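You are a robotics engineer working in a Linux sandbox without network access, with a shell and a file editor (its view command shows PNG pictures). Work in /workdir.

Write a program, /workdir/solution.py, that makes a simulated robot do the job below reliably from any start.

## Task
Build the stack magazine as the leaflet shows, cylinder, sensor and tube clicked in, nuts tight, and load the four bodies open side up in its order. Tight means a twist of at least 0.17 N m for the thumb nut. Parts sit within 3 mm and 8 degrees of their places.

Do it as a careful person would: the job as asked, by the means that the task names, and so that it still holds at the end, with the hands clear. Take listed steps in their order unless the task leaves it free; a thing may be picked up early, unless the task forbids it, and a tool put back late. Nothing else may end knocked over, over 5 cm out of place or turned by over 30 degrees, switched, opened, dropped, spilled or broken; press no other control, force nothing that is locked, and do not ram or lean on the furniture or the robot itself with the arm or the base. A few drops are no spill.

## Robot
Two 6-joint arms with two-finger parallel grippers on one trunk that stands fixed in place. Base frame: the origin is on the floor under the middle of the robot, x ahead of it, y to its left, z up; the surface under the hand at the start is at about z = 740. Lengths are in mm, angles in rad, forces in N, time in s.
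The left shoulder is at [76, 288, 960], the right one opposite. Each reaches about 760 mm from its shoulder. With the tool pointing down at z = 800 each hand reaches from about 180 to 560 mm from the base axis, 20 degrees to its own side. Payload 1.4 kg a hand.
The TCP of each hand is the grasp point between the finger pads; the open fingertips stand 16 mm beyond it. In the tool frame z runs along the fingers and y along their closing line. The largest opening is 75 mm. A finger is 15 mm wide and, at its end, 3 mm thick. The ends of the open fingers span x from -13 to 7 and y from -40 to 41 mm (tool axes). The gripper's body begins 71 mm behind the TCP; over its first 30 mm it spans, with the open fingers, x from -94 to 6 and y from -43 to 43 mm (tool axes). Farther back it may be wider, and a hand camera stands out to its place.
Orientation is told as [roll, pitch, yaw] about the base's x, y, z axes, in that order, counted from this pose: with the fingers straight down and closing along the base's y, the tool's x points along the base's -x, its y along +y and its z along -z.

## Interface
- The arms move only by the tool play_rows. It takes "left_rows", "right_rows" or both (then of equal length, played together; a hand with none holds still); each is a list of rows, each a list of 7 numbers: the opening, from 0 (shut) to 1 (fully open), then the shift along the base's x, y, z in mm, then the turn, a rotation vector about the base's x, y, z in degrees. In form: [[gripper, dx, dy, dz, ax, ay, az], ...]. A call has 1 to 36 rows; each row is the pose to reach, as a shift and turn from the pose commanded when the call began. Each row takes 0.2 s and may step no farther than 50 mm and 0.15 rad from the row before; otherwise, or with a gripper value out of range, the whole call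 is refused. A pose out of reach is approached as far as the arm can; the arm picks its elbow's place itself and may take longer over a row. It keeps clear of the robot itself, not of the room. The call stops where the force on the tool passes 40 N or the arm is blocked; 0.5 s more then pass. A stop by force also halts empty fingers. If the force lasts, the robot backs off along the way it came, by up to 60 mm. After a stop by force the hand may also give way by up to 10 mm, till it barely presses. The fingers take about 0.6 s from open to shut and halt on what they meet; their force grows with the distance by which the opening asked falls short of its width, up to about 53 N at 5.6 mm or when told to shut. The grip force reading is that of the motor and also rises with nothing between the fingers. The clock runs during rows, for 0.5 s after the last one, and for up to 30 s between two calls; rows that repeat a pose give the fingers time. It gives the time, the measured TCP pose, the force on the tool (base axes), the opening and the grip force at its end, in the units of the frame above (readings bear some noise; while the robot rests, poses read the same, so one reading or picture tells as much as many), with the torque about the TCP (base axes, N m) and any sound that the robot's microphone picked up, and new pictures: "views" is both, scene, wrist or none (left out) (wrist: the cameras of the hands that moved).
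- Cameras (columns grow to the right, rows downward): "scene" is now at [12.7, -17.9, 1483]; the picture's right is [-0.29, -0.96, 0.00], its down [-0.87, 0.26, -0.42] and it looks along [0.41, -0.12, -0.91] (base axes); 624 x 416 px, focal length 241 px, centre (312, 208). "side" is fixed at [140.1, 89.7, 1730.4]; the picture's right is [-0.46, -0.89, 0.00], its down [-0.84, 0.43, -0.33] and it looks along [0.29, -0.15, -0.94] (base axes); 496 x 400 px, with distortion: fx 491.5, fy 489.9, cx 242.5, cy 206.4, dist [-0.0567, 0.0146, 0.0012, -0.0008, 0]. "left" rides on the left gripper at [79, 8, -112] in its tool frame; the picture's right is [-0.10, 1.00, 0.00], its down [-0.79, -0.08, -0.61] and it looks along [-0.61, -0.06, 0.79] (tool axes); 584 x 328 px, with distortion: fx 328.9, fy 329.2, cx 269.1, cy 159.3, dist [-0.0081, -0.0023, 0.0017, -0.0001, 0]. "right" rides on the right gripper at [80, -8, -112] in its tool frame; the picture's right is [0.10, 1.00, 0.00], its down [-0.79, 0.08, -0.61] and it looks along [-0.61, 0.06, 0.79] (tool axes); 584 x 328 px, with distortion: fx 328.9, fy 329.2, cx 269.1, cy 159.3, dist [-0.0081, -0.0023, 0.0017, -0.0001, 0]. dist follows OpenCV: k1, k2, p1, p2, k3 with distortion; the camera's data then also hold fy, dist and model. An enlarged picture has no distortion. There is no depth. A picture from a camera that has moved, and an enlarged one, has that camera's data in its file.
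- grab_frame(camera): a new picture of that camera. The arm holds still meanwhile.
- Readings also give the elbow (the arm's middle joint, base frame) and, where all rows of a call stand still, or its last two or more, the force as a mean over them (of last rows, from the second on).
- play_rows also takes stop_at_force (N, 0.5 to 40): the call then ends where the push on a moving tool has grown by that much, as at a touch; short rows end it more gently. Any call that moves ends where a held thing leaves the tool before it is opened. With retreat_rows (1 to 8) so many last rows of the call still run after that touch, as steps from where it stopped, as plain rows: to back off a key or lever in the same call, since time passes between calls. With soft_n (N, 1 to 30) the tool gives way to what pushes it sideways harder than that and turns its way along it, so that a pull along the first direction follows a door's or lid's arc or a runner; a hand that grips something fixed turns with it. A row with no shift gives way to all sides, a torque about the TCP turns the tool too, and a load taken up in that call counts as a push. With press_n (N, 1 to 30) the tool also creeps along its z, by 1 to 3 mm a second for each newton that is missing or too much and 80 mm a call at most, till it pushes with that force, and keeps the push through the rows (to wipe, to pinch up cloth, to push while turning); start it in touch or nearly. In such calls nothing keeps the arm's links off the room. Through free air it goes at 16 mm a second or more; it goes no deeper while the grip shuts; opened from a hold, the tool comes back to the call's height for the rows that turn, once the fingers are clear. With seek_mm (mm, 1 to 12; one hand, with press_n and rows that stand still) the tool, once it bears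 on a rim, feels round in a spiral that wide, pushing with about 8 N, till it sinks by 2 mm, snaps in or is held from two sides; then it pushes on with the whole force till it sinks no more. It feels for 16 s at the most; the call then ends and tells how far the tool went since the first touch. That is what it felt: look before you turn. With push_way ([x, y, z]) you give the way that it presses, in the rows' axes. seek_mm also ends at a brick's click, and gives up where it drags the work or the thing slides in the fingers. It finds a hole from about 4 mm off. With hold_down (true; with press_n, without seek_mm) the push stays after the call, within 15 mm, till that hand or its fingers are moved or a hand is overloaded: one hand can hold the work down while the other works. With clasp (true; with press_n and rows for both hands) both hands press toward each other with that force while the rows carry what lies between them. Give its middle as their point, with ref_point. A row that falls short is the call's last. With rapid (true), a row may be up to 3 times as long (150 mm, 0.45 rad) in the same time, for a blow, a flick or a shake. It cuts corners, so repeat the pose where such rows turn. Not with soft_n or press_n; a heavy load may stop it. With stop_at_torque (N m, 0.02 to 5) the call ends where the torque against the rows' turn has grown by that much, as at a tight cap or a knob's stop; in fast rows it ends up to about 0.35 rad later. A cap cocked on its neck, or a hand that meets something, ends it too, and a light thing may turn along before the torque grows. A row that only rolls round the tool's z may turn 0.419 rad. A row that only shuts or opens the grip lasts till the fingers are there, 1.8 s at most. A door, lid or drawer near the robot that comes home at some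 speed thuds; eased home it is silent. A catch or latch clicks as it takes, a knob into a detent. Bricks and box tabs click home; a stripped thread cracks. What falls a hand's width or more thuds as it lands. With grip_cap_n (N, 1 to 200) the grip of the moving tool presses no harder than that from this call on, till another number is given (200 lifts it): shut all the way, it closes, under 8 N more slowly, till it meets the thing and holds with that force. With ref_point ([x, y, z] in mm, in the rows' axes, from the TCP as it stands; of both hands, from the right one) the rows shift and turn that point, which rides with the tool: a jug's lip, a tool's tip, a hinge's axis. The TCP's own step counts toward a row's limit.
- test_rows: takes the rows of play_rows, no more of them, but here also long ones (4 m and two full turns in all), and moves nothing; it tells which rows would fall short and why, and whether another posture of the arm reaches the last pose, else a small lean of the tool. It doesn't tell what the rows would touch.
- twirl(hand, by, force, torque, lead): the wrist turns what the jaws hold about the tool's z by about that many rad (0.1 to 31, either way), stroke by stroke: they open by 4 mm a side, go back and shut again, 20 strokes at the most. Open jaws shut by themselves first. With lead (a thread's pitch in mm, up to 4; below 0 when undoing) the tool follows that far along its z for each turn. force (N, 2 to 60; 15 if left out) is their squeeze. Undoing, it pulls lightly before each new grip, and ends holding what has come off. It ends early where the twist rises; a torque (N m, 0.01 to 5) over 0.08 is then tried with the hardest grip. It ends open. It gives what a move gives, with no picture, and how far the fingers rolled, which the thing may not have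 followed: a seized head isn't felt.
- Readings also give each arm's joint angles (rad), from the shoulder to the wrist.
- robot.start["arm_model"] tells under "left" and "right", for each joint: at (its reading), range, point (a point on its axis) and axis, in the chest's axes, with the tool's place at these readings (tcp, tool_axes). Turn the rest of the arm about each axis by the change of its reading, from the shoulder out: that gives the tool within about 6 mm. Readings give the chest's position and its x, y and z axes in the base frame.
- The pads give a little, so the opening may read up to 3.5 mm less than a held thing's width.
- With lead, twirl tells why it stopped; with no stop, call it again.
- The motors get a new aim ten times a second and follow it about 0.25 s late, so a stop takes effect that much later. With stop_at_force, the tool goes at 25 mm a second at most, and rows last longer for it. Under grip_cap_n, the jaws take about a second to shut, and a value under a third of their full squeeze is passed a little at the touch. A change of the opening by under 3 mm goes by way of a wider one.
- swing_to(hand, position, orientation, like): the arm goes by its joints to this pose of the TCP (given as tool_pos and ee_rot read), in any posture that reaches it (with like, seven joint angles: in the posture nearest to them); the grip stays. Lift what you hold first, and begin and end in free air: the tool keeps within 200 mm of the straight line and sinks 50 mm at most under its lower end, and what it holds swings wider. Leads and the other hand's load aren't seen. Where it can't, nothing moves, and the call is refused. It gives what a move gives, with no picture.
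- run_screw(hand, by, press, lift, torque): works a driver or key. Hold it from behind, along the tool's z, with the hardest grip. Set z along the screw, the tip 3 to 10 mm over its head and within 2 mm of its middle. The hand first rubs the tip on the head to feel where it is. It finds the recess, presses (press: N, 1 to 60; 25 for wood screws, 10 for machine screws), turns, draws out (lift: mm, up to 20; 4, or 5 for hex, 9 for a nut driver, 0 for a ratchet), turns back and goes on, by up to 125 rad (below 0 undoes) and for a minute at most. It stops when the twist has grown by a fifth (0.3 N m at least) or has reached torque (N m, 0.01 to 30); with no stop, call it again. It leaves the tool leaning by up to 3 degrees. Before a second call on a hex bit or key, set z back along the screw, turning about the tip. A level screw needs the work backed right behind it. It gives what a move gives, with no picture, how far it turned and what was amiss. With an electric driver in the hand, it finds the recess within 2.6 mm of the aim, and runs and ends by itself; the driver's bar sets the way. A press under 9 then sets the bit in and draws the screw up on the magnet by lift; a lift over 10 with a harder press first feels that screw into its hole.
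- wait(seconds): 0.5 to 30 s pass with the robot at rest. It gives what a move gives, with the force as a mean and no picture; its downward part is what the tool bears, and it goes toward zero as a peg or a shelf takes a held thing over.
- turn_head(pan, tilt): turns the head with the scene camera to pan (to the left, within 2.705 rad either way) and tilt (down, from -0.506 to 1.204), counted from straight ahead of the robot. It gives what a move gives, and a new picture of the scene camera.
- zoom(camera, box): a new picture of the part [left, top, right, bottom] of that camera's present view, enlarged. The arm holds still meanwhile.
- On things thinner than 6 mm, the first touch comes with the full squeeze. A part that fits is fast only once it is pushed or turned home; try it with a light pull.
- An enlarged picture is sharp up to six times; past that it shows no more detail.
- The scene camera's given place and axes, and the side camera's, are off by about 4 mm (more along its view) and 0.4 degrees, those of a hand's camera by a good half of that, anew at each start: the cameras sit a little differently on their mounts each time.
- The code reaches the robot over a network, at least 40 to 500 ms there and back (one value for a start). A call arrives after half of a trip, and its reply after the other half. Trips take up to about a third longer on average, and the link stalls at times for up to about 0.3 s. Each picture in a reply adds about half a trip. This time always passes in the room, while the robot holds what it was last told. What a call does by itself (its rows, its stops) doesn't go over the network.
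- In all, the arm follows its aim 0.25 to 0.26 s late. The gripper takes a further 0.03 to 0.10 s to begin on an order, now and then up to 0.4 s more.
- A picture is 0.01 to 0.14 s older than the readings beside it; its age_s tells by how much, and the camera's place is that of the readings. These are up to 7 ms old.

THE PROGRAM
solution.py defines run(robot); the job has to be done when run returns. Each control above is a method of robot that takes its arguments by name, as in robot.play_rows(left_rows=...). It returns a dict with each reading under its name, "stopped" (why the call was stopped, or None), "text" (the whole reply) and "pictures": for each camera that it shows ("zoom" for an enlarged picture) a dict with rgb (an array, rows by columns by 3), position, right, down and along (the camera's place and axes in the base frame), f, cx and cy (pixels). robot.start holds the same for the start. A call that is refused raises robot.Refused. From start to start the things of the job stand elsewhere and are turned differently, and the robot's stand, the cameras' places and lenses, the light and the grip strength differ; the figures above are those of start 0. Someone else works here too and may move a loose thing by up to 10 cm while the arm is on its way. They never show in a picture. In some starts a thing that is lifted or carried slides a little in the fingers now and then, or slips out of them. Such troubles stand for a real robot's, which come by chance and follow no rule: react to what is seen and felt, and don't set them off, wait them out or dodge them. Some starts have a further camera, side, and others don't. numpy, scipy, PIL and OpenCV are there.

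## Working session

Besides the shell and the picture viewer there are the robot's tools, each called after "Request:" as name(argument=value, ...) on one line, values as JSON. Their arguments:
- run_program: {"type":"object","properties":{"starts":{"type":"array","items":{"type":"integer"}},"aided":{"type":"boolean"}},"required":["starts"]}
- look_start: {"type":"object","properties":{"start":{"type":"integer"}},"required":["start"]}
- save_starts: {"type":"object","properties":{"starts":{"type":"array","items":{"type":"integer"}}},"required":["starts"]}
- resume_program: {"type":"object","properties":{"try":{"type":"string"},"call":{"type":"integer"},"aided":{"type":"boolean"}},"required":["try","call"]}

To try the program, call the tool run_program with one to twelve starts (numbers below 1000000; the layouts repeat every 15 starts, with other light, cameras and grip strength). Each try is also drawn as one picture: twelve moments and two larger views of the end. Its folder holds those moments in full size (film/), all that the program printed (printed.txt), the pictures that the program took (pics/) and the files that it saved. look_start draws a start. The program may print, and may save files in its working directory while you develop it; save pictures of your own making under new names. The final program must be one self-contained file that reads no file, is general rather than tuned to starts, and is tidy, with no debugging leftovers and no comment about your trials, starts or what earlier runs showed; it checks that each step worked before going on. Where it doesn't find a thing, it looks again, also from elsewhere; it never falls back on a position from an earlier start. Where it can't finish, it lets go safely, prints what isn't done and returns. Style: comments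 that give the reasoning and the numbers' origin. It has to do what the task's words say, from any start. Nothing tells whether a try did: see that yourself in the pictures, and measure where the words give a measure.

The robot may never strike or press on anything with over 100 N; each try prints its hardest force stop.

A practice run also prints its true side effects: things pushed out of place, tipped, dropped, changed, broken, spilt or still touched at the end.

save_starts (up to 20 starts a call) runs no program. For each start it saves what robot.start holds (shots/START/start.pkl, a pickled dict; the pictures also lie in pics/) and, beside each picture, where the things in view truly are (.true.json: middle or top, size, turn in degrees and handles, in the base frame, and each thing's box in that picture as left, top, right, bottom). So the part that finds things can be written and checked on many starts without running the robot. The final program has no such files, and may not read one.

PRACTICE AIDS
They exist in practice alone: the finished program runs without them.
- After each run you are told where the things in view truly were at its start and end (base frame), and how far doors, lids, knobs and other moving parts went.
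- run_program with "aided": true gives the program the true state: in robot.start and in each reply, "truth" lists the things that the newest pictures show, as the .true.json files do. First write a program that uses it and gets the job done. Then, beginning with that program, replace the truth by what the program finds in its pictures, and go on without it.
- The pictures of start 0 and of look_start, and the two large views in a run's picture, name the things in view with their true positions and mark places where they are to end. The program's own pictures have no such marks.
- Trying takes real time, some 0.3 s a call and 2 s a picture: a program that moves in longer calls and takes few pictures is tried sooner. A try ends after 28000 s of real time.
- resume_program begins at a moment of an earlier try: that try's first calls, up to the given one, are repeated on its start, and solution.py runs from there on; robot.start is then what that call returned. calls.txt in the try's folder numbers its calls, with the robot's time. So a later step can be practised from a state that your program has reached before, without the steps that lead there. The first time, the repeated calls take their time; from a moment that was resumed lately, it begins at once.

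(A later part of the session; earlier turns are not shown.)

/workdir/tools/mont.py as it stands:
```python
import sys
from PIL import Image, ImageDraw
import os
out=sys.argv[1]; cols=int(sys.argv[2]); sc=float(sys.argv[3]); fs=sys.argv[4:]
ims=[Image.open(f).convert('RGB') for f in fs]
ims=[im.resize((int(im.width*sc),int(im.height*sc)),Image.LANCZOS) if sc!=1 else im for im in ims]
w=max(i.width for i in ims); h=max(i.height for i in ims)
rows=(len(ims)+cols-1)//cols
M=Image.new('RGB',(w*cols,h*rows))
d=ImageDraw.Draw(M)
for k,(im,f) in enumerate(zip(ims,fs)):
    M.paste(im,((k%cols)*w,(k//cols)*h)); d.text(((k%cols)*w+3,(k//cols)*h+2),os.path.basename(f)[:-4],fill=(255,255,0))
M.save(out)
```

View /tmp/a.png

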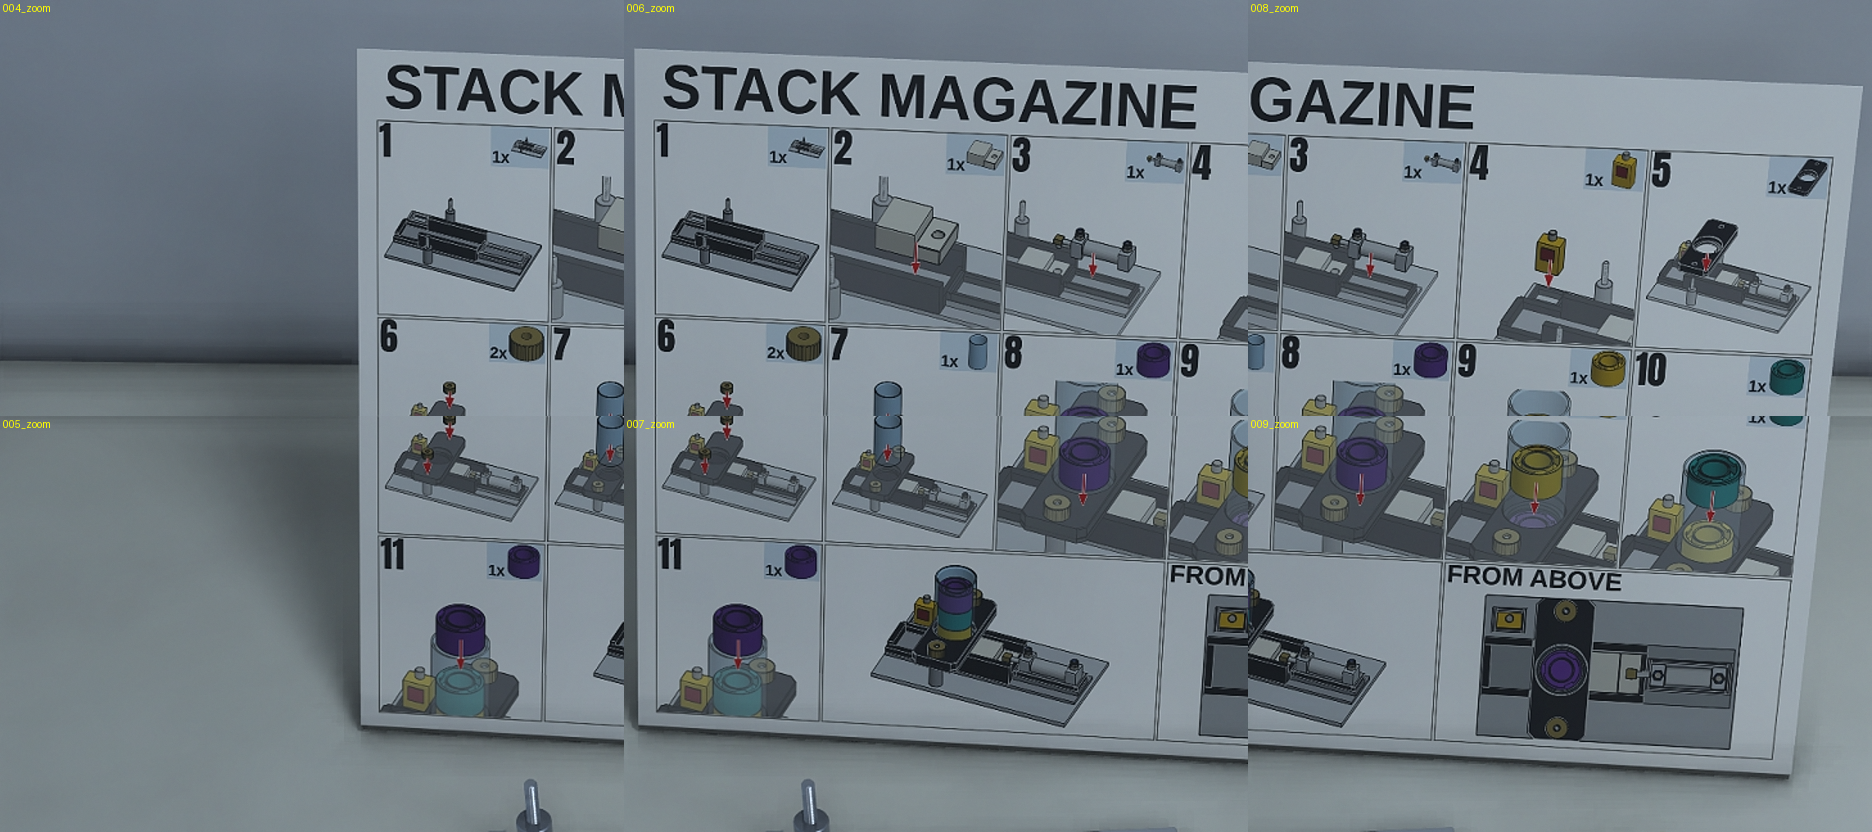

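View /tmp/b.png

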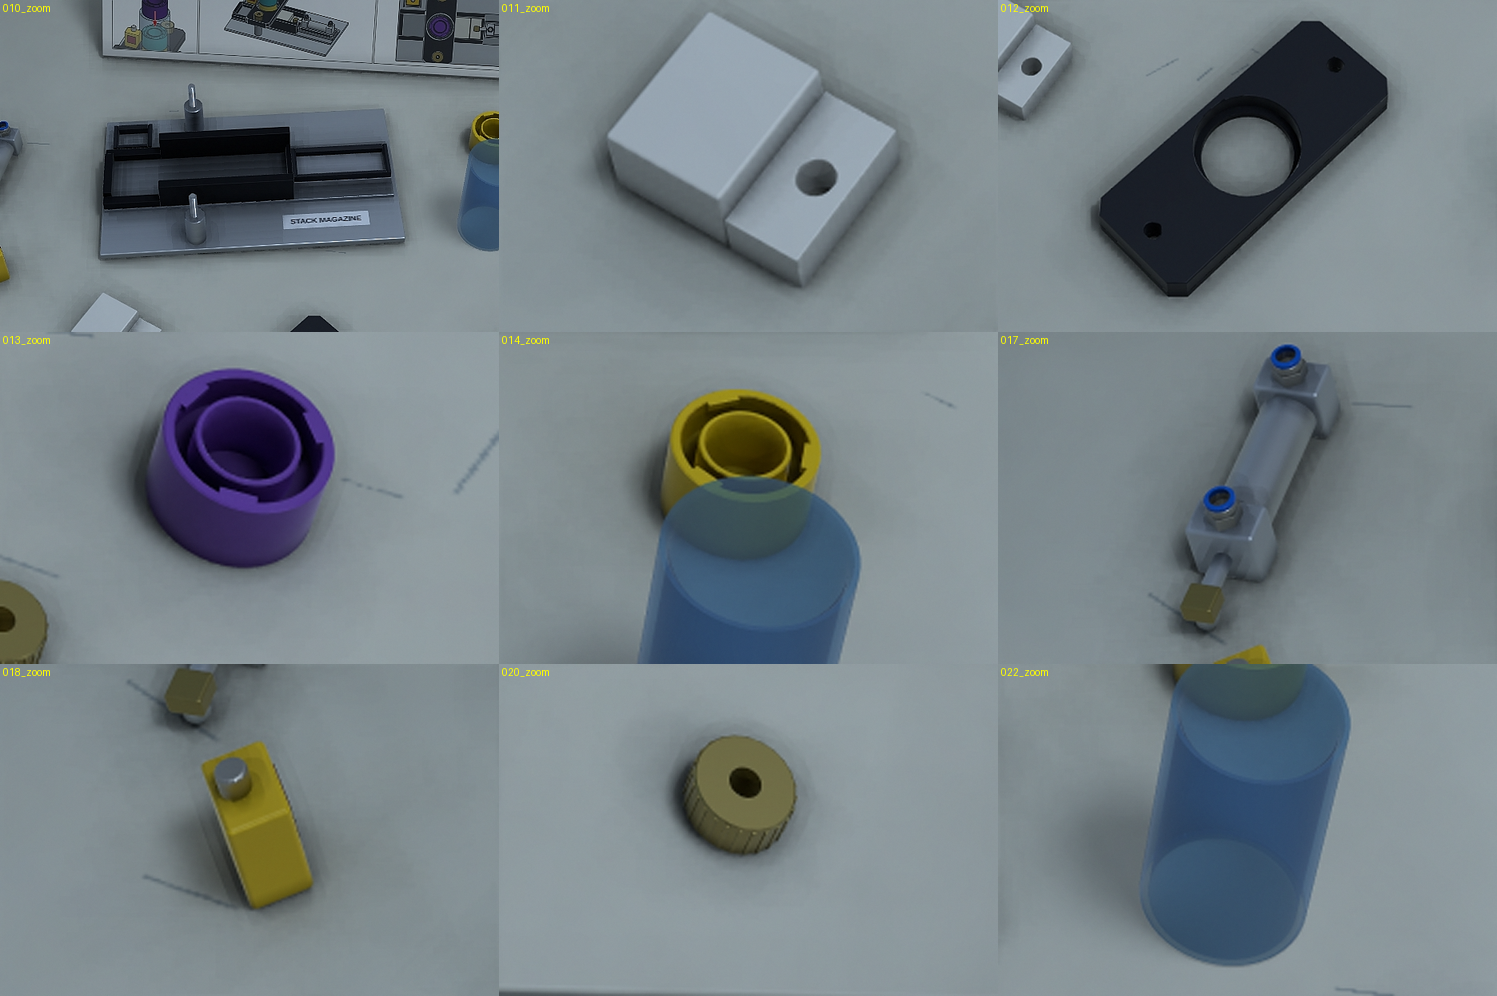

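```bash
cd /workdir
mkdir -p src; cat > src/exp_base.py <<'EOF'
import numpy as np, pickle, time, cv2
from scipy.spatial.transform import Rotation as Rot
R0=np.diag([-1.,1,-1])
def rpy2R(r): return Rot.from_euler('xyz',r).as_matrix()@R0
def R2rpy(R): return Rot.from_matrix(R@R0).as_euler('xyz')
def rv(v): return Rot.from_rotvec(v).as_matrix()
def lg(R): return Rot.from_matrix(R).as_rotvec()
def proj(p,X):
    d=np.array(X,float)-p['position']
    z=d@p['along']
    return p['cx']+p['f']*(d@p['right'])/z, p['cy']+p['f']*(d@p['down'])/z
class B:
    def __init__(s,robot):
        s.r=robot; s.last=robot.start; s.g={'left':1.,'right':1.}; s.log=[]
        s.cmd={h:s.pose(h) for h in s.g}
    def call(s,name,**k):
        r=getattr(s.r,name)(**k)
        if 'left_tool_pos' in r: s.last=r
        s.log.append((name,k,r))
        return r
    def pose(s,h): return np.array(s.last[h+'_tool_pos']),rpy2R(s.last[h+'_ee_rot'])
    def rel(s,h,d,w=(0,0,0),g=None,step=30,n=None,hold=0,**k):
        if g is not None: s.g[h]=g
        d=np.array(d,float); w=np.array(w,float)
        n=n or int(max(1,np.ceil(np.linalg.norm(d)/step),np.ceil(np.linalg.norm(w)/0.12)))
        rows=[[s.g[h],*(d*i/n),*np.degrees(w*i/n)] for i in range(1,n+1)]
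        rows+= [rows[-1]]*hold
        r=s.call('play_rows',**{h+'_rows':[[float(x) for x in q] for q in rows]},**k)
        p,R=s.cmd[h]; s.cmd[h]=(p+d,rv(w)@R)
        return r
    def go(s,h,p,rpy,**k):
        p0,R0_=s.cmd[h]
        return s.rel(h,np.array(p)-p0,lg(rpy2R(rpy)@R0_.T),**k)
    def show(s,h,tag=''):
        r=s.last; p,R=s.pose(h); pc,Rc=s.cmd[h]
        print(tag,'t',r['t'],'pos',p,'err',(p-pc).round(1),np.degrees(lg(R@Rc.T)).round(1),'F',r[h+'_wrist_force'],'M',r[h+'_moment'],'w',r[h+'_gripper_width'],r[h+'_gripper_force'],r['stopped'])
    def save(s): pickle.dump((s.r.start,s.log),open('log.pkl','wb'))
def truth(r,name):
    return [t for t in r['truth'] if name in t['name']]
EOF
cat src/exp_base.py - > solution.py <<'EOF'
def run(robot):
    b=B(robot); t0=time.time()
    b.go('right',[300,-450,1000],[0,0,0]); b.show('right')
    h='left'
    for p,rpy in [([400,50,900],[0,0,0]),([430,80,850],[0,0,0]),([430,0,850],[0,0,0]),([430,-30,830],[0,0,0]),([470,100,850],[0,0,-1.57]),([470,30,830],[0,0,-1.57]),
                  ([440,60,850],[0,0.3,-0.5]),([400,60,830],[0,-0.5,0]),([400,0,830],[0,-0.5,0]),([450,130,830],[0,-0.5,-1.57]),([440,0,850],[0,0,1.0])]:
        b.go(h,p,rpy,hold=2); b.show(h,str(p))
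        b.call('grab_frame',camera=h)
        b.call('zoom',camera=h,box=[170,20,380,138])
        b.call('zoom',camera=h,box=[170,130,380,248])
        print('real',time.time()-t0)
    b.save()
EOF
```

```text
(no output)
```

Request:
run_program(starts=[12], aided=true)

```text
start 12: the program ran to its end; ended at 38 s after 45 calls; force stops 0; side effects: none; picture: runs/004_start12/film.png
truly, at the start (base frame, mm): magazine base middle [483.0, 30.0, 771.0], turned -85.0 degrees; pusher block middle [423.0, 243.0, 751.0], turned 59.0 degrees; tube bridge middle [338.0, 41.0, 747.0], turned -1.0 degrees; wide-bore cylinder body middle [431.0, -196.0, 752.0], turned -133.0 degrees; wide-bore cylinder body middle [383.0, -368.0, 752.0], turned -110.0 degrees; wide-bore cylinder body middle [497.0, -297.0, 752.0], turned -51.0 degrees; wide-bore cylinder body middle [347.0, -207.0, 752.0], turned 20.0 degrees; feed cylinder middle [597.0, -8.0, 756.0], turned -87.0 degrees; light sensor middle [297.0, -66.0, 761.0], turned 60.0 degrees; thumb nut middle [270.0, 43.0, 746.0], turned 175.0 degrees; thumb nut middle [363.0, -293.0, 746.0], turned -108.0 degrees; stack tube middle [580.0, -178.0, 782.0], turned -159.0 degrees
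truly, at the end (base frame, mm): magazine base middle [484.0, 32.0, 771.0], turned -86.0 degrees; pusher block middle [423.0, 243.0, 751.0], turned 59.0 degrees; tube bridge middle [338.0, 41.0, 747.0], turned -1.0 degrees; wide-bore cylinder body middle [431.0, -196.0, 752.0], turned -133.0 degrees; wide-bore cylinder body middle [383.0, -368.0, 752.0], turned -110.0 degrees; wide-bore cylinder body middle [497.0, -297.0, 752.0], turned -51.0 degrees; wide-bore cylinder body middle [347.0, -207.0, 752.0], turned 20.0 degrees; feed cylinder middle [597.0, -8.0, 756.0], turned -87.0 degrees; light sensor middle [297.0, -66.0, 761.0], turned 60.0 degrees; thumb nut middle [270.0, 43.0, 746.0], turned 175.0 degrees; thumb nut middle [363.0, -293.0, 746.0], turned -108.0 degrees; stack tube middle [580.0, -178.0, 782.0], turned -159.0 degrees; magazine leaflet middle [761.0, 63.0, 873.0], turned -85.0 degrees
 t 2.4 pos [ 300.  -450.2  999.7] err [ 0.  -0.2 -0.3] [-0.2  0.2 -0.1] F [-2.4, 1.8, -1.3] M [-0.01, 0.02, -0.02] w 75.1 0.1 None
[400, 50, 900] t 4.7 pos [400.9  51.  899.4] err [ 0.9  1.  -0.6] [ 0.1 -0.2  0. ] F [-2.1, 3.1, 0.5] M [0.03, 0.0, 0.0] w 75.2 0.0 None
real 6.614335775375366
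[430, 80, 850] t 7.2 pos [430.   80.7 849.7] err [ 0.   0.7 -0.3] [ 0.1 -0.2  0. ] F [-2.4, 1.8, 0.2] M [-0.01, 0.03, 0.0] w 75.2 0.1 None
real 10.0748929977417
[430, 0, 850] t 9.7 pos [ 4.309e+02 -8.000e-01  8.498e+02] err [ 0.9 -0.8 -0.2] [-0.1 -0.3 -0.3] F [-3.7, 1.8, -1.0] M [0.01, 0.01, -0.02] w 75.2 0.0 None
real 13.671172857284546
[430, -30, 830] t 11.6 pos [430.3 -20.6 835.6] err [0.3 9.4 5.6] [-0.1 -0.4 -0.3] F [-2.1, 0.7, 0.1] M [0.01, -0.01, -0.02] w 75.2 0.0 None
real 17.140138626098633
[470, 100, 850] t 16.3 pos [467.9 109.2 853.9] err [-2.1  9.2  3.9] [0.1 0.4 0.3] F [3.1, -2.5, -0.8] M [0.04, 0.02, 0.06] w 75.2 0.0 None
real 22.58727765083313
[470, 30, 830] t 18.8 pos [469.   38.3 835.6] err [-1.   8.3  5.6] [-0.2  0.  -0.2] F [-3.7, 3.1, 0.4] M [-0.03, -0.01, 0.02] w 75.2 0.0 None
real 26.129234313964844
[440, 60, 850] t 21.1 pos [461.6  45.7 839.2] err [ 21.6 -14.3 -10.8] [-12.9  -7.3 -48.3] F [-5.7, 3.0, -0.1] M [0.01, -0.01, 0.07] w 75.2 0.1 None
real 29.27675724029541
[400, 60, 830] t 24.6 pos [422.2  46.8 818.1] err [ 22.2 -13.2 -11.9] [ 29.2 -12.5 -39.3] F [2.0, -1.6, -0.6] M [0.0, 0.01, -0.03] w 75.2 0.0 None
real 33.037883043289185
[400, 0, 830] t 27.1 pos [420.4 -15.  817. ] err [ 20.4 -15.  -13. ] [ 29.3 -12.6 -39.1] F [-2.3, 4.9, 0.9] M [-0.03, 0.03, -0.03] w 75.2 0.0 None
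real 36.415788412094116
[450, 130, 830] t 31.8 pos [471.8 114.7 819.3] err [ 21.8 -15.3 -10.7] [-12.2 -29.6 -38.1] F [-1.4, 0.0, 0.5] M [0.02, -0.01, 0.02] w 75.2 0.0 None
real 41.793142795562744
[440, 0, 850] t 37.5 pos [ 4.614e+02 -7.000e-01  8.381e+02] err [ 21.4  -0.7 -11.9] [ 15.   -6.1 -61. ] F [0.1, -0.6, 2.2] M [0.02, 0.0, -0.01] w 75.2 0.1 None
real 46.73367977142334
```

```bash
cd /workdir; R=$(ls -d runs/* | tail -1); ls $R $R/pics | head -20 | tr '\n' ' '; cat $R/printed.txt; python3 tools/mont.py /tmp/a.png 3 1 $(ls $R/pics/*_left.png | tail -11)
```

```text
runs/004_start12: calls.txt film film.png log.pkl pics printed.txt solution.py  runs/004_start12/pics: 000_left.json 000_left.png 000_right.json 000_right.png 000_scene.json 000_scene.png 000_side.json 000_side.png 003_left.json 003_left.png  t 2.4 pos [ 300.  -450.2  999.7] err [ 0.  -0.2 -0.3] [-0.2  0.2 -0.1] F [-2.4, 1.8, -1.3] M [-0.01, 0.02, -0.02] w 75.1 0.1 None
[400, 50, 900] t 4.7 pos [400.9  51.  899.4] err [ 0.9  1.  -0.6] [ 0.1 -0.2  0. ] F [-2.1, 3.1, 0.5] M [0.03, 0.0, 0.0] w 75.2 0.0 None
real 6.614335775375366
[430, 80, 850] t 7.2 pos [430.   80.7 849.7] err [ 0.   0.7 -0.3] [ 0.1 -0.2  0. ] F [-2.4, 1.8, 0.2] M [-0.01, 0.03, 0.0] w 75.2 0.1 None
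real 10.0748929977417
[430, 0, 850] t 9.7 pos [ 4.309e+02 -8.000e-01  8.498e+02] err [ 0.9 -0.8 -0.2] [-0.1 -0.3 -0.3] F [-3.7, 1.8, -1.0] M [0.01, 0.01, -0.02] w 75.2 0.0 None
real 13.671172857284546
[430, -30, 830] t 11.6 pos [430.3 -20.6 835.6] err [0.3 9.4 5.6] [-0.1 -0.4 -0.3] F [-2.1, 0.7, 0.1] M [0.01, -0.01, -0.02] w 75.2 0.0 None
real 17.140138626098633
[470, 100, 850] t 16.3 pos [467.9 109.2 853.9] err [-2.1  9.2  3.9] [0.1 0.4 0.3] F [3.1, -2.5, -0.8] M [0.04, 0.02, 0.06] w 75.2 0.0 None
real 22.58727765083313
[470, 30, 830] t 18.8 pos [469.   38.3 835.6] err [-1.   8.3  5.6] [-0.2  0.  -0.2] F [-3.7, 3.1, 0.4] M [-0.03, -0.01, 0.02] w 75.2 0.0 None
real 26.129234313964844
[440, 60, 850] t 21.1 pos [461.6  45.7 839.2] err [ 21.6 -14.3 -10.8] [-12.9  -7.3 -48.3] F [-5.7, 3.0, -0.1] M [0.01, -0.01, 0.07] w 75.2 0.1 None
real 29.27675724029541
[400, 60, 830] t 24.6 pos [422.2  46.8 818.1] err [ 22.2 -13.2 -11.9] [ 29.2 -12.5 -39.3] F [2.0, -1.6, -0.6] M [0.0, 0.01, -0.03] w 75.2 0.0 None
real 33.037883043289185
[400, 0, 830] t 27.1 pos [420.4 -15.  817. ] err [ 20.4 -15.  -13. ] [ 29.3 -12.6 -39.1] F [-2.3, 4.9, 0.9] M [-0.03, 0.03, -0.03] w 75.2 0.0 None
real 36.415788412094116
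[450, 130, 830] t 31.8 pos [471.8 114.7 819.3] err [ 21.8 -15.3 -10.7] [-12.2 -29.6 -38.1] F [-1.4, 0.0, 0.5] M [0.02, -0.01, 0.02] w 75.2 0.0 None
real 41.793142795562744
[440, 0, 850] t 37.5 pos [ 4.614e+02 -7.000e-01  8.381e+02] err [ 21.4  -0.7 -11.9] [ 15.   -6.1 -61. ] F [0.1, -0.6, 2.2] M [0.02, 0.0, -0.01] w 75.2 0.1 None
real 46.73367977142334
```

View /tmp/a.png

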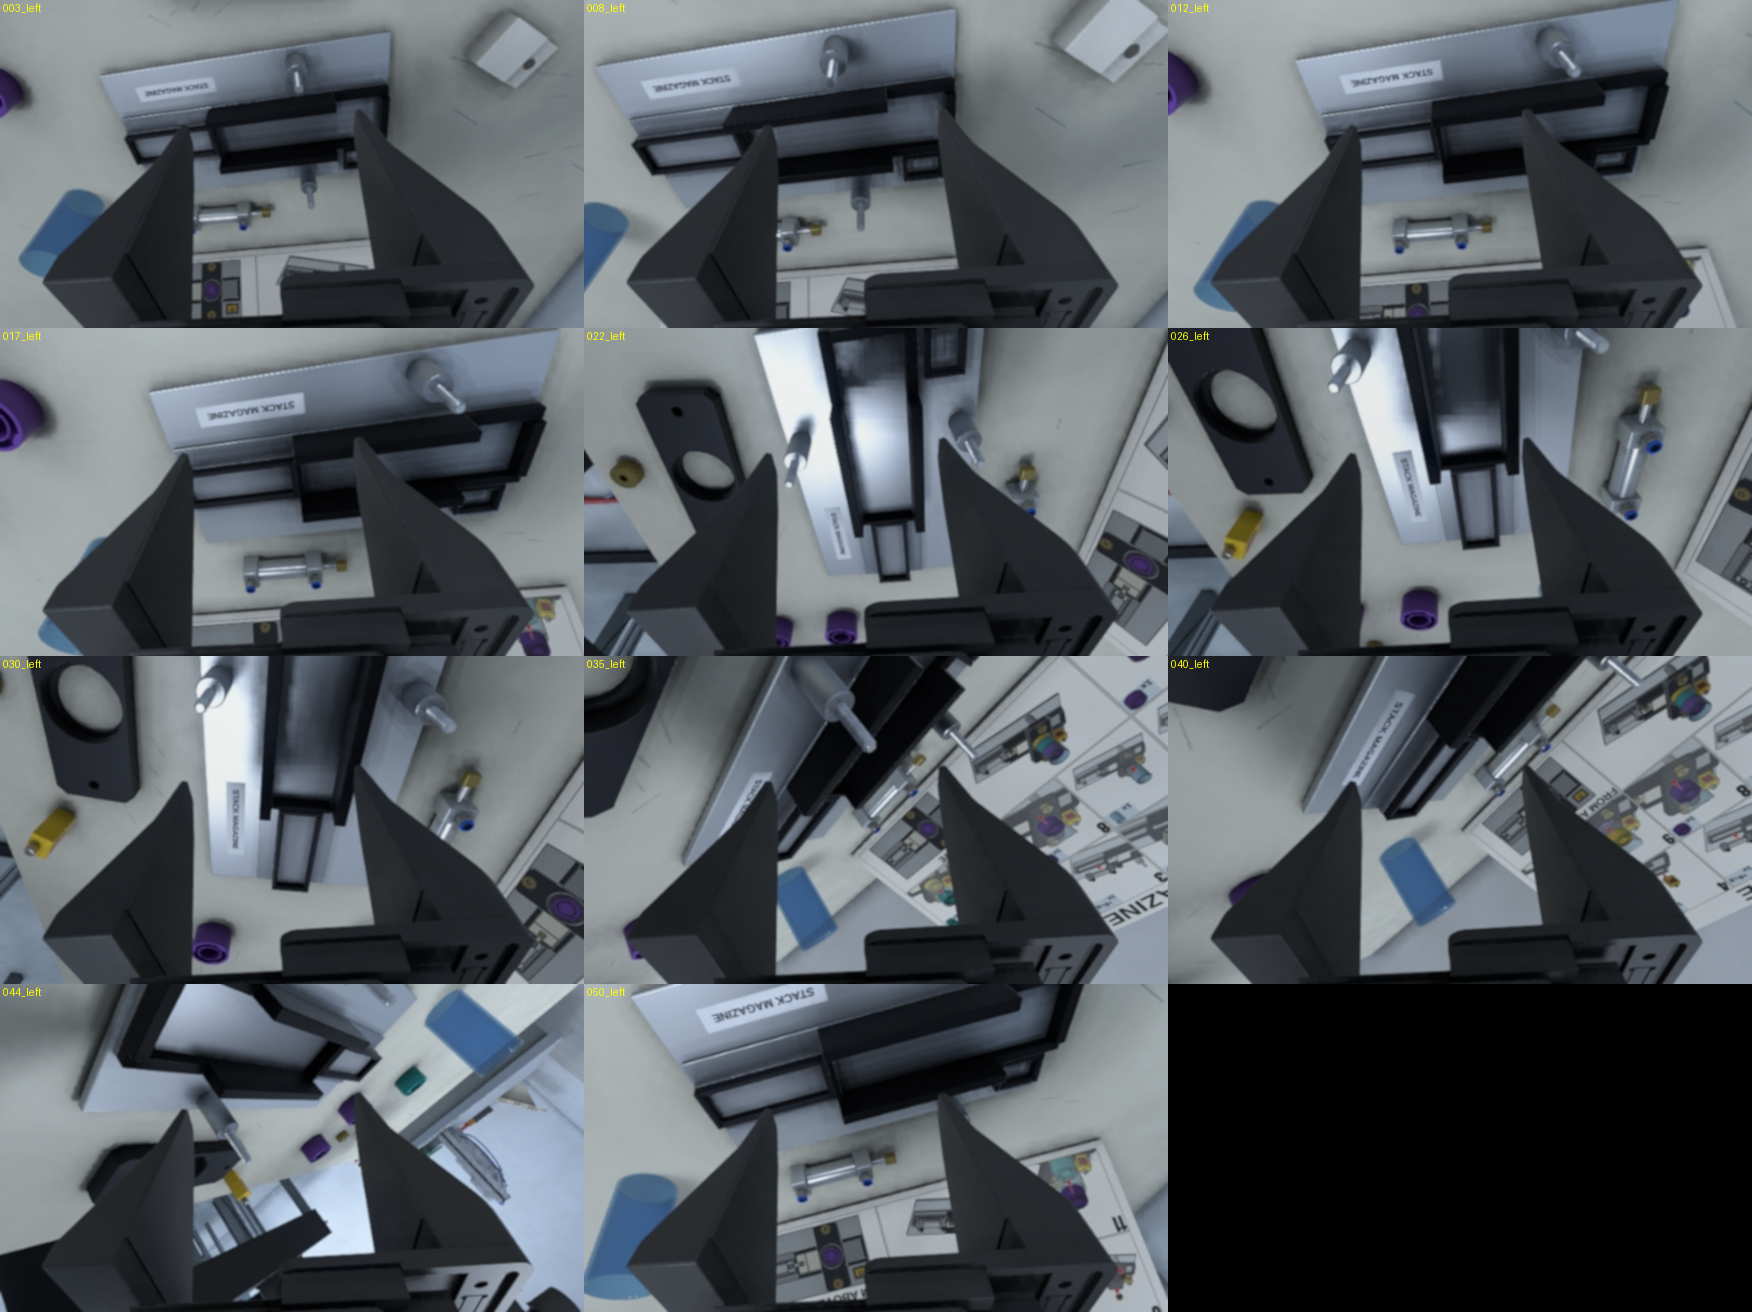

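```bash
cd /workdir; python3 -c "
import pickle
s,log=pickle.load(open('runs/004_start12/log.pkl','rb'))
for i,(n,k,r) in enumerate(log):
    if n=='play_rows':
        print(i,[l for l in r['text'].split('\n') if not l.startswith(('left_','right_','chest','head','t:'))], r['left_joint angles'], [k for k in r if not k.startswith(('left_','right_','chest','head'))])
print(log[2][2].keys(), log[3][2].keys(), log[3][2]['text'], {k:v for k,v in log[3][2]['pictures']['zoom'].items() if k!='rgb'},{k:v for k,v in log[2][2]['pictures']['left'].items() if k!='rgb'})
"; R=runs/004_start12; ls $R/pics/*zoom.png | tr '\n' ' '; python3 tools/mont.py /tmp/a.png 3 1 $(ls $R/pics/*_zoom.png | head -12)
```

```text
0 ["right joints allow a turn about the tool's z of: [2.618, -1.571]"] [0.771, 0.305, 0.0, 1.388, 1.447, 1.573, 0.768] ['stopped', 'text', 't', "right joints allow a turn about the tool's z of", 'truth', 'pictures']
1 ["left joints allow a turn about the tool's z of: [2.618, -1.396]"] [0.576, 0.78, 0.0, 1.063, 1.297, 1.574, 0.574] ['stopped', 'text', 't', "left joints allow a turn about the tool's z of", 'truth', 'pictures']
5 ["left joints allow a turn about the tool's z of: [2.618, -1.571]"] [0.489, 0.855, 0.0, 1.126, 1.157, 1.574, 0.487] ['stopped', 'text', 't', "left joints allow a turn about the tool's z of", 'truth', 'pictures']
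9 ["left joints allow a turn about the tool's z of: [2.793, -1.396]"] [0.628, 1.14, 0.0, 0.592, 1.405, 1.573, 0.623] ['stopped', 'text', 't', "left joints allow a turn about the tool's z of", 'truth', 'pictures']
13 ['left hand out of reach, approached as far as the arm can: row 2 (row 2: joint 4 at its end (1 is at the shoulder); short by 11.0 mm and 0.0 rad)', "left joints allow a turn about the tool's z of: [0.0, -1.396]"] [0.66, 1.316, 0.0, 0.297, 1.524, 1.573, 0.654] ['stopped', 'text', 't', 'left hand out of reach, approached as far as the arm can', "left joints allow a turn about the tool's z of", 'truth', 'pictures']
17 ["left joints allow a turn about the tool's z of: [0.873, -3.142]"] [0.522, 0.876, 0.0, 1.072, 1.201, 1.569, -1.042] ['stopped', 'text', 't', "left joints allow a turn about the tool's z of", 'truth', 'pictures']
21 ["left joints allow a turn about the tool's z of: [1.047, -0.524]"] [0.641, 1.124, 0.0, 0.679, 1.337, 1.567, -0.932] ['stopped', 'text', 't', "left joints allow a turn about the tool's z of", 'truth', 'pictures']
25 ['left hand out of reach, approached as far as the arm can: row 3 (row 3: joint 4 at its end (1 is at the shoulder); short by 4.0 mm and 0.105 rad)', "left joints allow a turn about the tool's z of: [1.222, 0.0]"] [0.63, 1.262, 0.0, 0.403, 1.534, 1.581, -0.723] ['stopped', 'text', 't', 'left hand out of reach, approached as far as the arm can', "left joints allow a turn about the tool's z of", 'truth', 'pictures']
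29 ["left joints allow a turn about the tool's z of: [1.92, -2.269]"] [0.817, 0.571, 0.0, 1.922, 0.103, 2.098, -0.182] ['stopped', 'text', 't', "left joints allow a turn about the tool's z of", 'truth', 'pictures']
33 ["left joints allow a turn about the tool's z of: [1.92, -2.094]"] [0.916, 0.723, 0.0, 1.651, 0.274, 2.154, -0.077] ['stopped', 'text', 't', "left joints allow a turn about the tool's z of", 'truth', 'pictures']
37 ["left joints allow a turn about the tool's z of: [0.0, -4.189]"] [0.25, 0.572, 0.0, 1.874, 0.429, 0.869, -2.051] ['stopped', 'text', 't', "left joints allow a turn about the tool's z of", 'truth', 'pictures']
41 ['left hand out of reach, approached as far as the arm can: row 21 (row 21: joint 4 at its end (1 is at the shoulder); short by 7.0 mm and 0.122 rad)', "left joints allow a turn about the tool's z of: [0.0, 0.0]"] [0.681, 1.286, 0.0, 0.339, 1.45, 1.833, 0.6] ['stopped', 'text', 't', 'left hand out of reach, approached as far as the arm can', "left joints allow a turn about the tool's z of", 'truth', 'pictures']
dict_keys(['stopped', 'text', 'taken', 'truth', 'pictures']) dict_keys(['stopped', 'text', '2.76 times; it has an f, cx and cy of its own', 'truth', 'pictures']) 2.76 times; it has an f, cx and cy of its own {'position': array([ 321.2,   58.9, 1011. ]), 'right': array([0.0965, 0.9953, 0.0011]), 'down': array([ 0.7861, -0.077 ,  0.6134]), 'along': array([ 0.6105, -0.0583, -0.7898]), 'f': 907.1, 'cx': 275.5, 'cy': 385.9, 'age_s': 0.096} {'position': array([ 321.2,   58.9, 1011. ]), 'right': array([0.0965, 0.9953, 0.0011]), 'down': array([ 0.7861, -0.077 ,  0.6133]), 'along': array([ 0.6105, -0.0583, -0.7898]), 'f': 328.9, 'cx': 269.1, 'cy': 159.3, 'fy': 329.2, 'dist': array([-0.0081, -0.0023,  0.0017, -0.0001,  0.    ]), 'model': 'radial',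 'age_s': 0.07}
runs/004_start12/pics/004_zoom.png runs/004_start12/pics/006_zoom.png runs/004_start12/pics/009_zoom.png runs/004_start12/pics/010_zoom.png runs/004_start12/pics/013_zoom.png runs/004_start12/pics/014_zoom.png runs/004_start12/pics/018_zoom.png runs/004_start12/pics/019_zoom.png runs/004_start12/pics/023_zoom.png runs/004_start12/pics/024_zoom.png runs/004_start12/pics/027_zoom.png runs/004_start12/pics/028_zoom.png runs/004_start12/pics/031_zoom.png runs/004_start12/pics/033_zoom.png runs/004_start12/pics/036_zoom.png runs/004_start12/pics/037_zoom.png runs/004_start12/pics/041_zoom.png runs/004_start12/pics/042_zoom.png runs/004_start12/pics/045_zoom.png runs/004_start12/pics/047_zoom.png runs/004_start12/pics/051_zoom.png runs/004_start12/pics/052_zoom.png 
```

View /tmp/a.png

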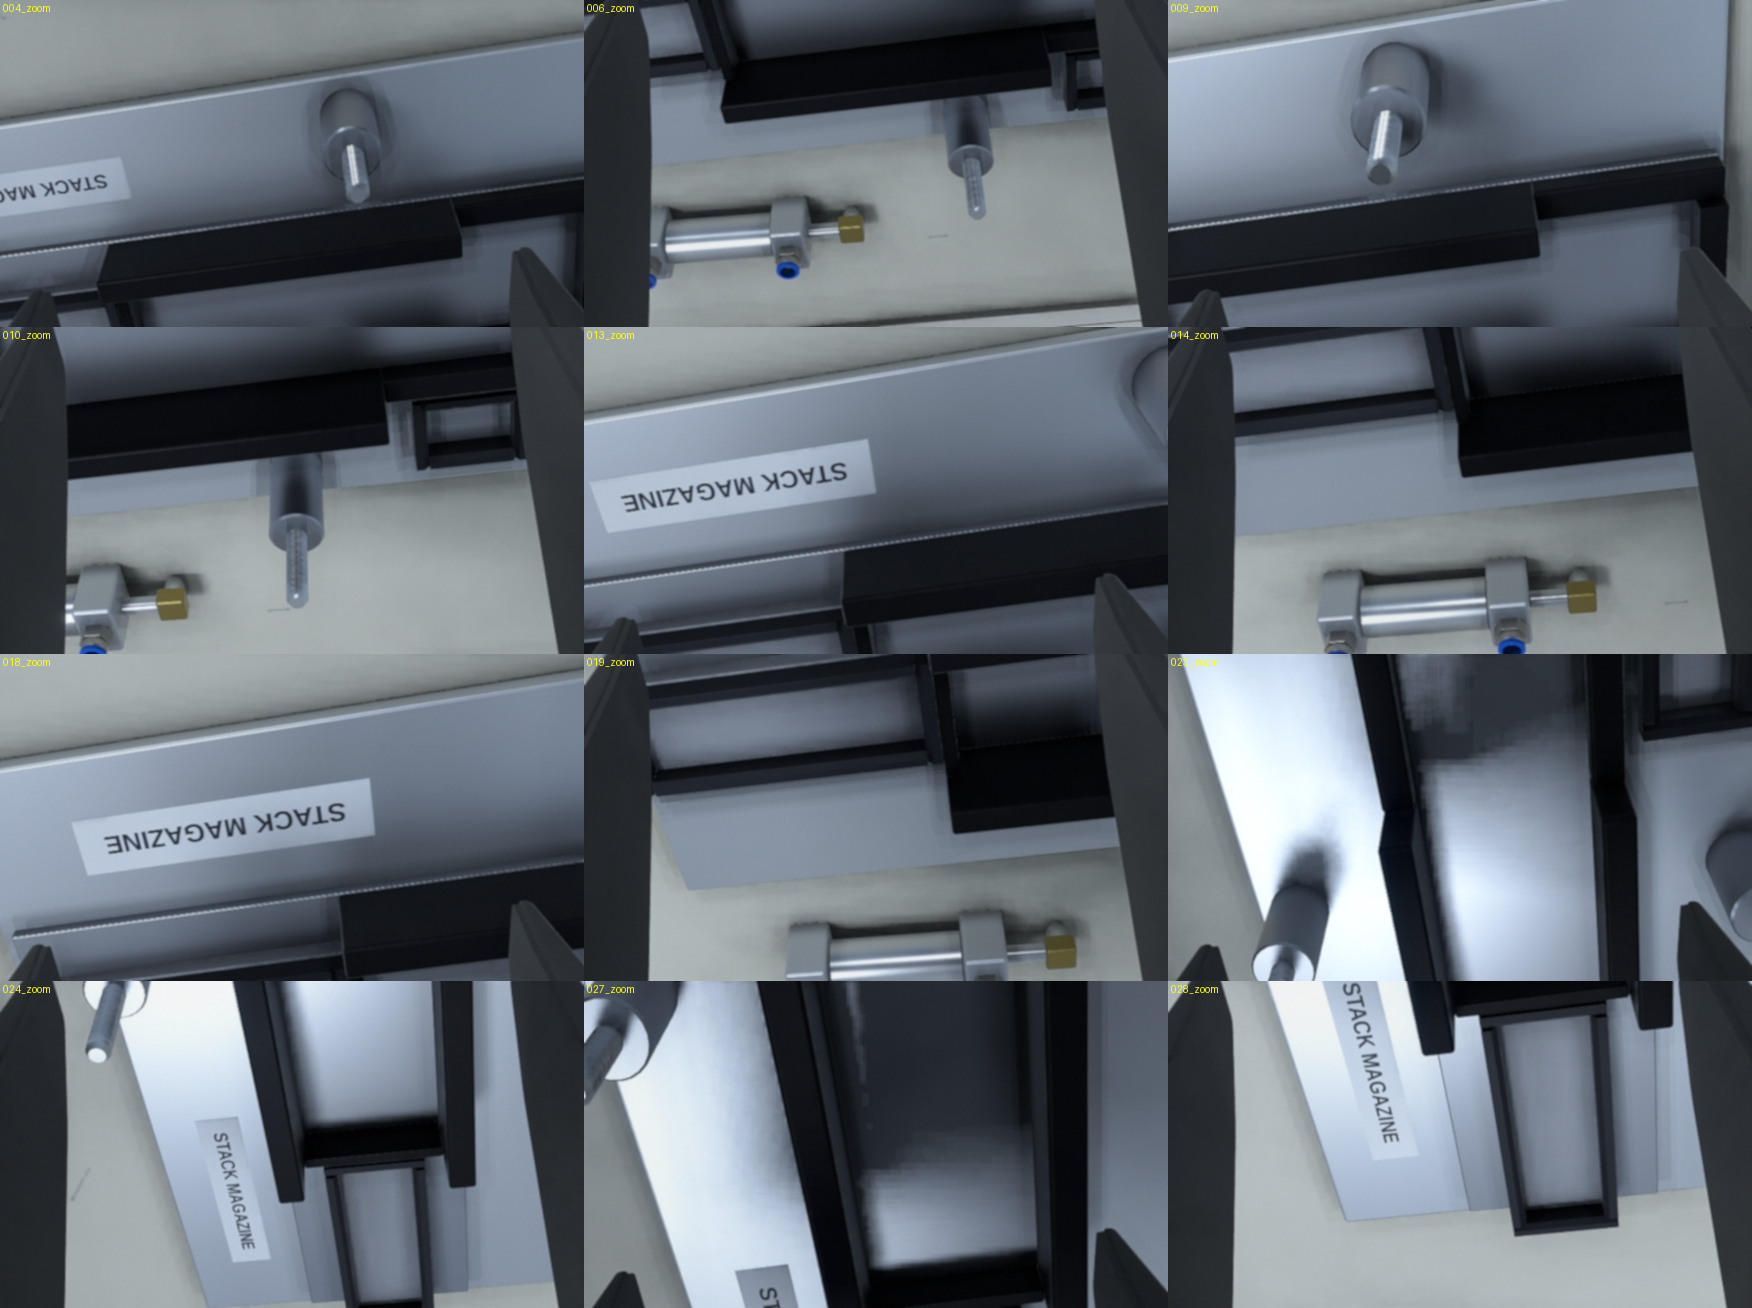

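```bash
cd /workdir; python3 -c "
import json,numpy as np,glob
for i in range(15):
    T={}
    for f in glob.glob(f'shots/{i}/pics/*.true.json'):
        for t in json.load(open(f))['things']: T[(t['name'],tuple(t['centre']))]=t
    o=[]
    for (n,c),t in T.items():
        dl=np.hypot(c[0]-60,c[1]-300); dr=np.hypot(c[0]-60,c[1]+300)
        if 'leaflet' in n: o.append(f'LEAF{c[:2]}{t[\"yaw\"]}'); continue
        o.append(f'{n.split()[-1][:4] if \"pusher\" not in n else \"push\"}:{\"L\" if dl<dr else \"R\"}{min(dl,dr):.0f}')
    print(i,' '.join(sorted(o)))
"
python3 -c "
import cv2,numpy as np
def en(f,g=0.5,s=1): 
    a=cv2.imread(f).astype(float)/255; a=(a**g*255).astype(np.uint8); return cv2.resize(a,None,fx=s,fy=s,interpolation=cv2.INTER_CUBIC)
a=en('runs/003_start9/pics/010_zoom.png',0.45,3)[280:1000,330:1580]
P='runs/004_start12/pics/'
b=np.vstack([np.hstack([en(P+'010_zoom.png',.45),en(P+'014_zoom.png',.45)]),np.hstack([en(P+'028_zoom.png',.45),en(P+'009_zoom.png',.45)])])
b=np.pad(b,((0,0),(0,a.shape[1]-b.shape[1]),(0,0)))
cv2.imwrite('/tmp/a.png',np.vstack([a,b]))
"
```

```text
0 LEAF(748.0, 38.0)-94.0 base:L533 body:R290 body:R291 body:R292 body:R354 brid:L334 cyli:L395 nut:R431 nut:R469 push:L481 sens:L252 tube:R467
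1 LEAF(738.0, 90.0)-97.0 base:L481 body:R270 body:R336 body:R338 body:R445 brid:L335 cyli:L404 nut:L265 nut:R359 push:L269 sens:L334 tube:R421
2 LEAF(751.0, 43.0)-72.0 base:R478 body:R289 body:R326 body:R372 body:R397 brid:L409 cyli:L345 nut:L338 nut:R411 push:L339 sens:L495 tube:R482
3 base:L554 body:R287 body:R408 body:R408 body:R467 brid:L380 cyli:L593 nut:L273 nut:L358 push:L368 sens:L515 tube:R533
4 base:R587 body:R371 body:R378 body:R394 body:R617 brid:L449 cyli:L439 nut:L389 nut:R420 push:L659 sens:L638 tube:R475
5 base:L535 body:R282 body:R393 body:R446 body:R450 brid:L369 cyli:L544 nut:L410 nut:R323 push:L289 sens:L272 tube:R327
6 base:R621 body:R426 body:R432 body:R448 body:R493 brid:L445 cyli:L470 nut:R340 nut:R517 push:L461 sens:L579 tube:R616
7 LEAF(709.0, 17.0)-92.0 base:R507 body:R366 body:R406 body:R484 body:R591 brid:L337 cyli:L356 nut:R326 nut:R510 push:L278 sens:L274 tube:R254
8 base:R558 body:R301 body:R389 body:R489 body:R530 brid:L398 cyli:L365 nut:L362 nut:R319 push:L495 sens:L246 tube:R402
9 base:L626 body:R386 body:R398 body:R461 body:R633 brid:L464 cyli:L567 nut:R331 nut:R436 push:L449 sens:L484 tube:R554
10 base:L514 body:L429 body:R368 body:R436 body:R527 brid:L328 cyli:L507 nut:L343 nut:R315 push:L275 sens:L409 tube:R359
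11 base:L549 body:L465 body:R335 body:R444 body:R509 brid:L366 cyli:L560 nut:R399 nut:R587 push:L374 sens:L501 tube:R403
12 base:L502 body:R302 body:R330 body:R385 body:R437 brid:L380 cyli:R611 nut:L332 nut:R303 push:L367 sens:R333 tube:R534
13 base:L577 body:R300 body:R328 body:R514 body:R592 brid:L385 cyli:L402 nut:L465 nut:R394 push:L330 sens:R444 tube:R366
14 base:L473 body:R269 body:R280 body:R334 body:R412 brid:L329 cyli:L424 nut:R239 nut:R369 push:L308 sens:R355 tube:R481
```

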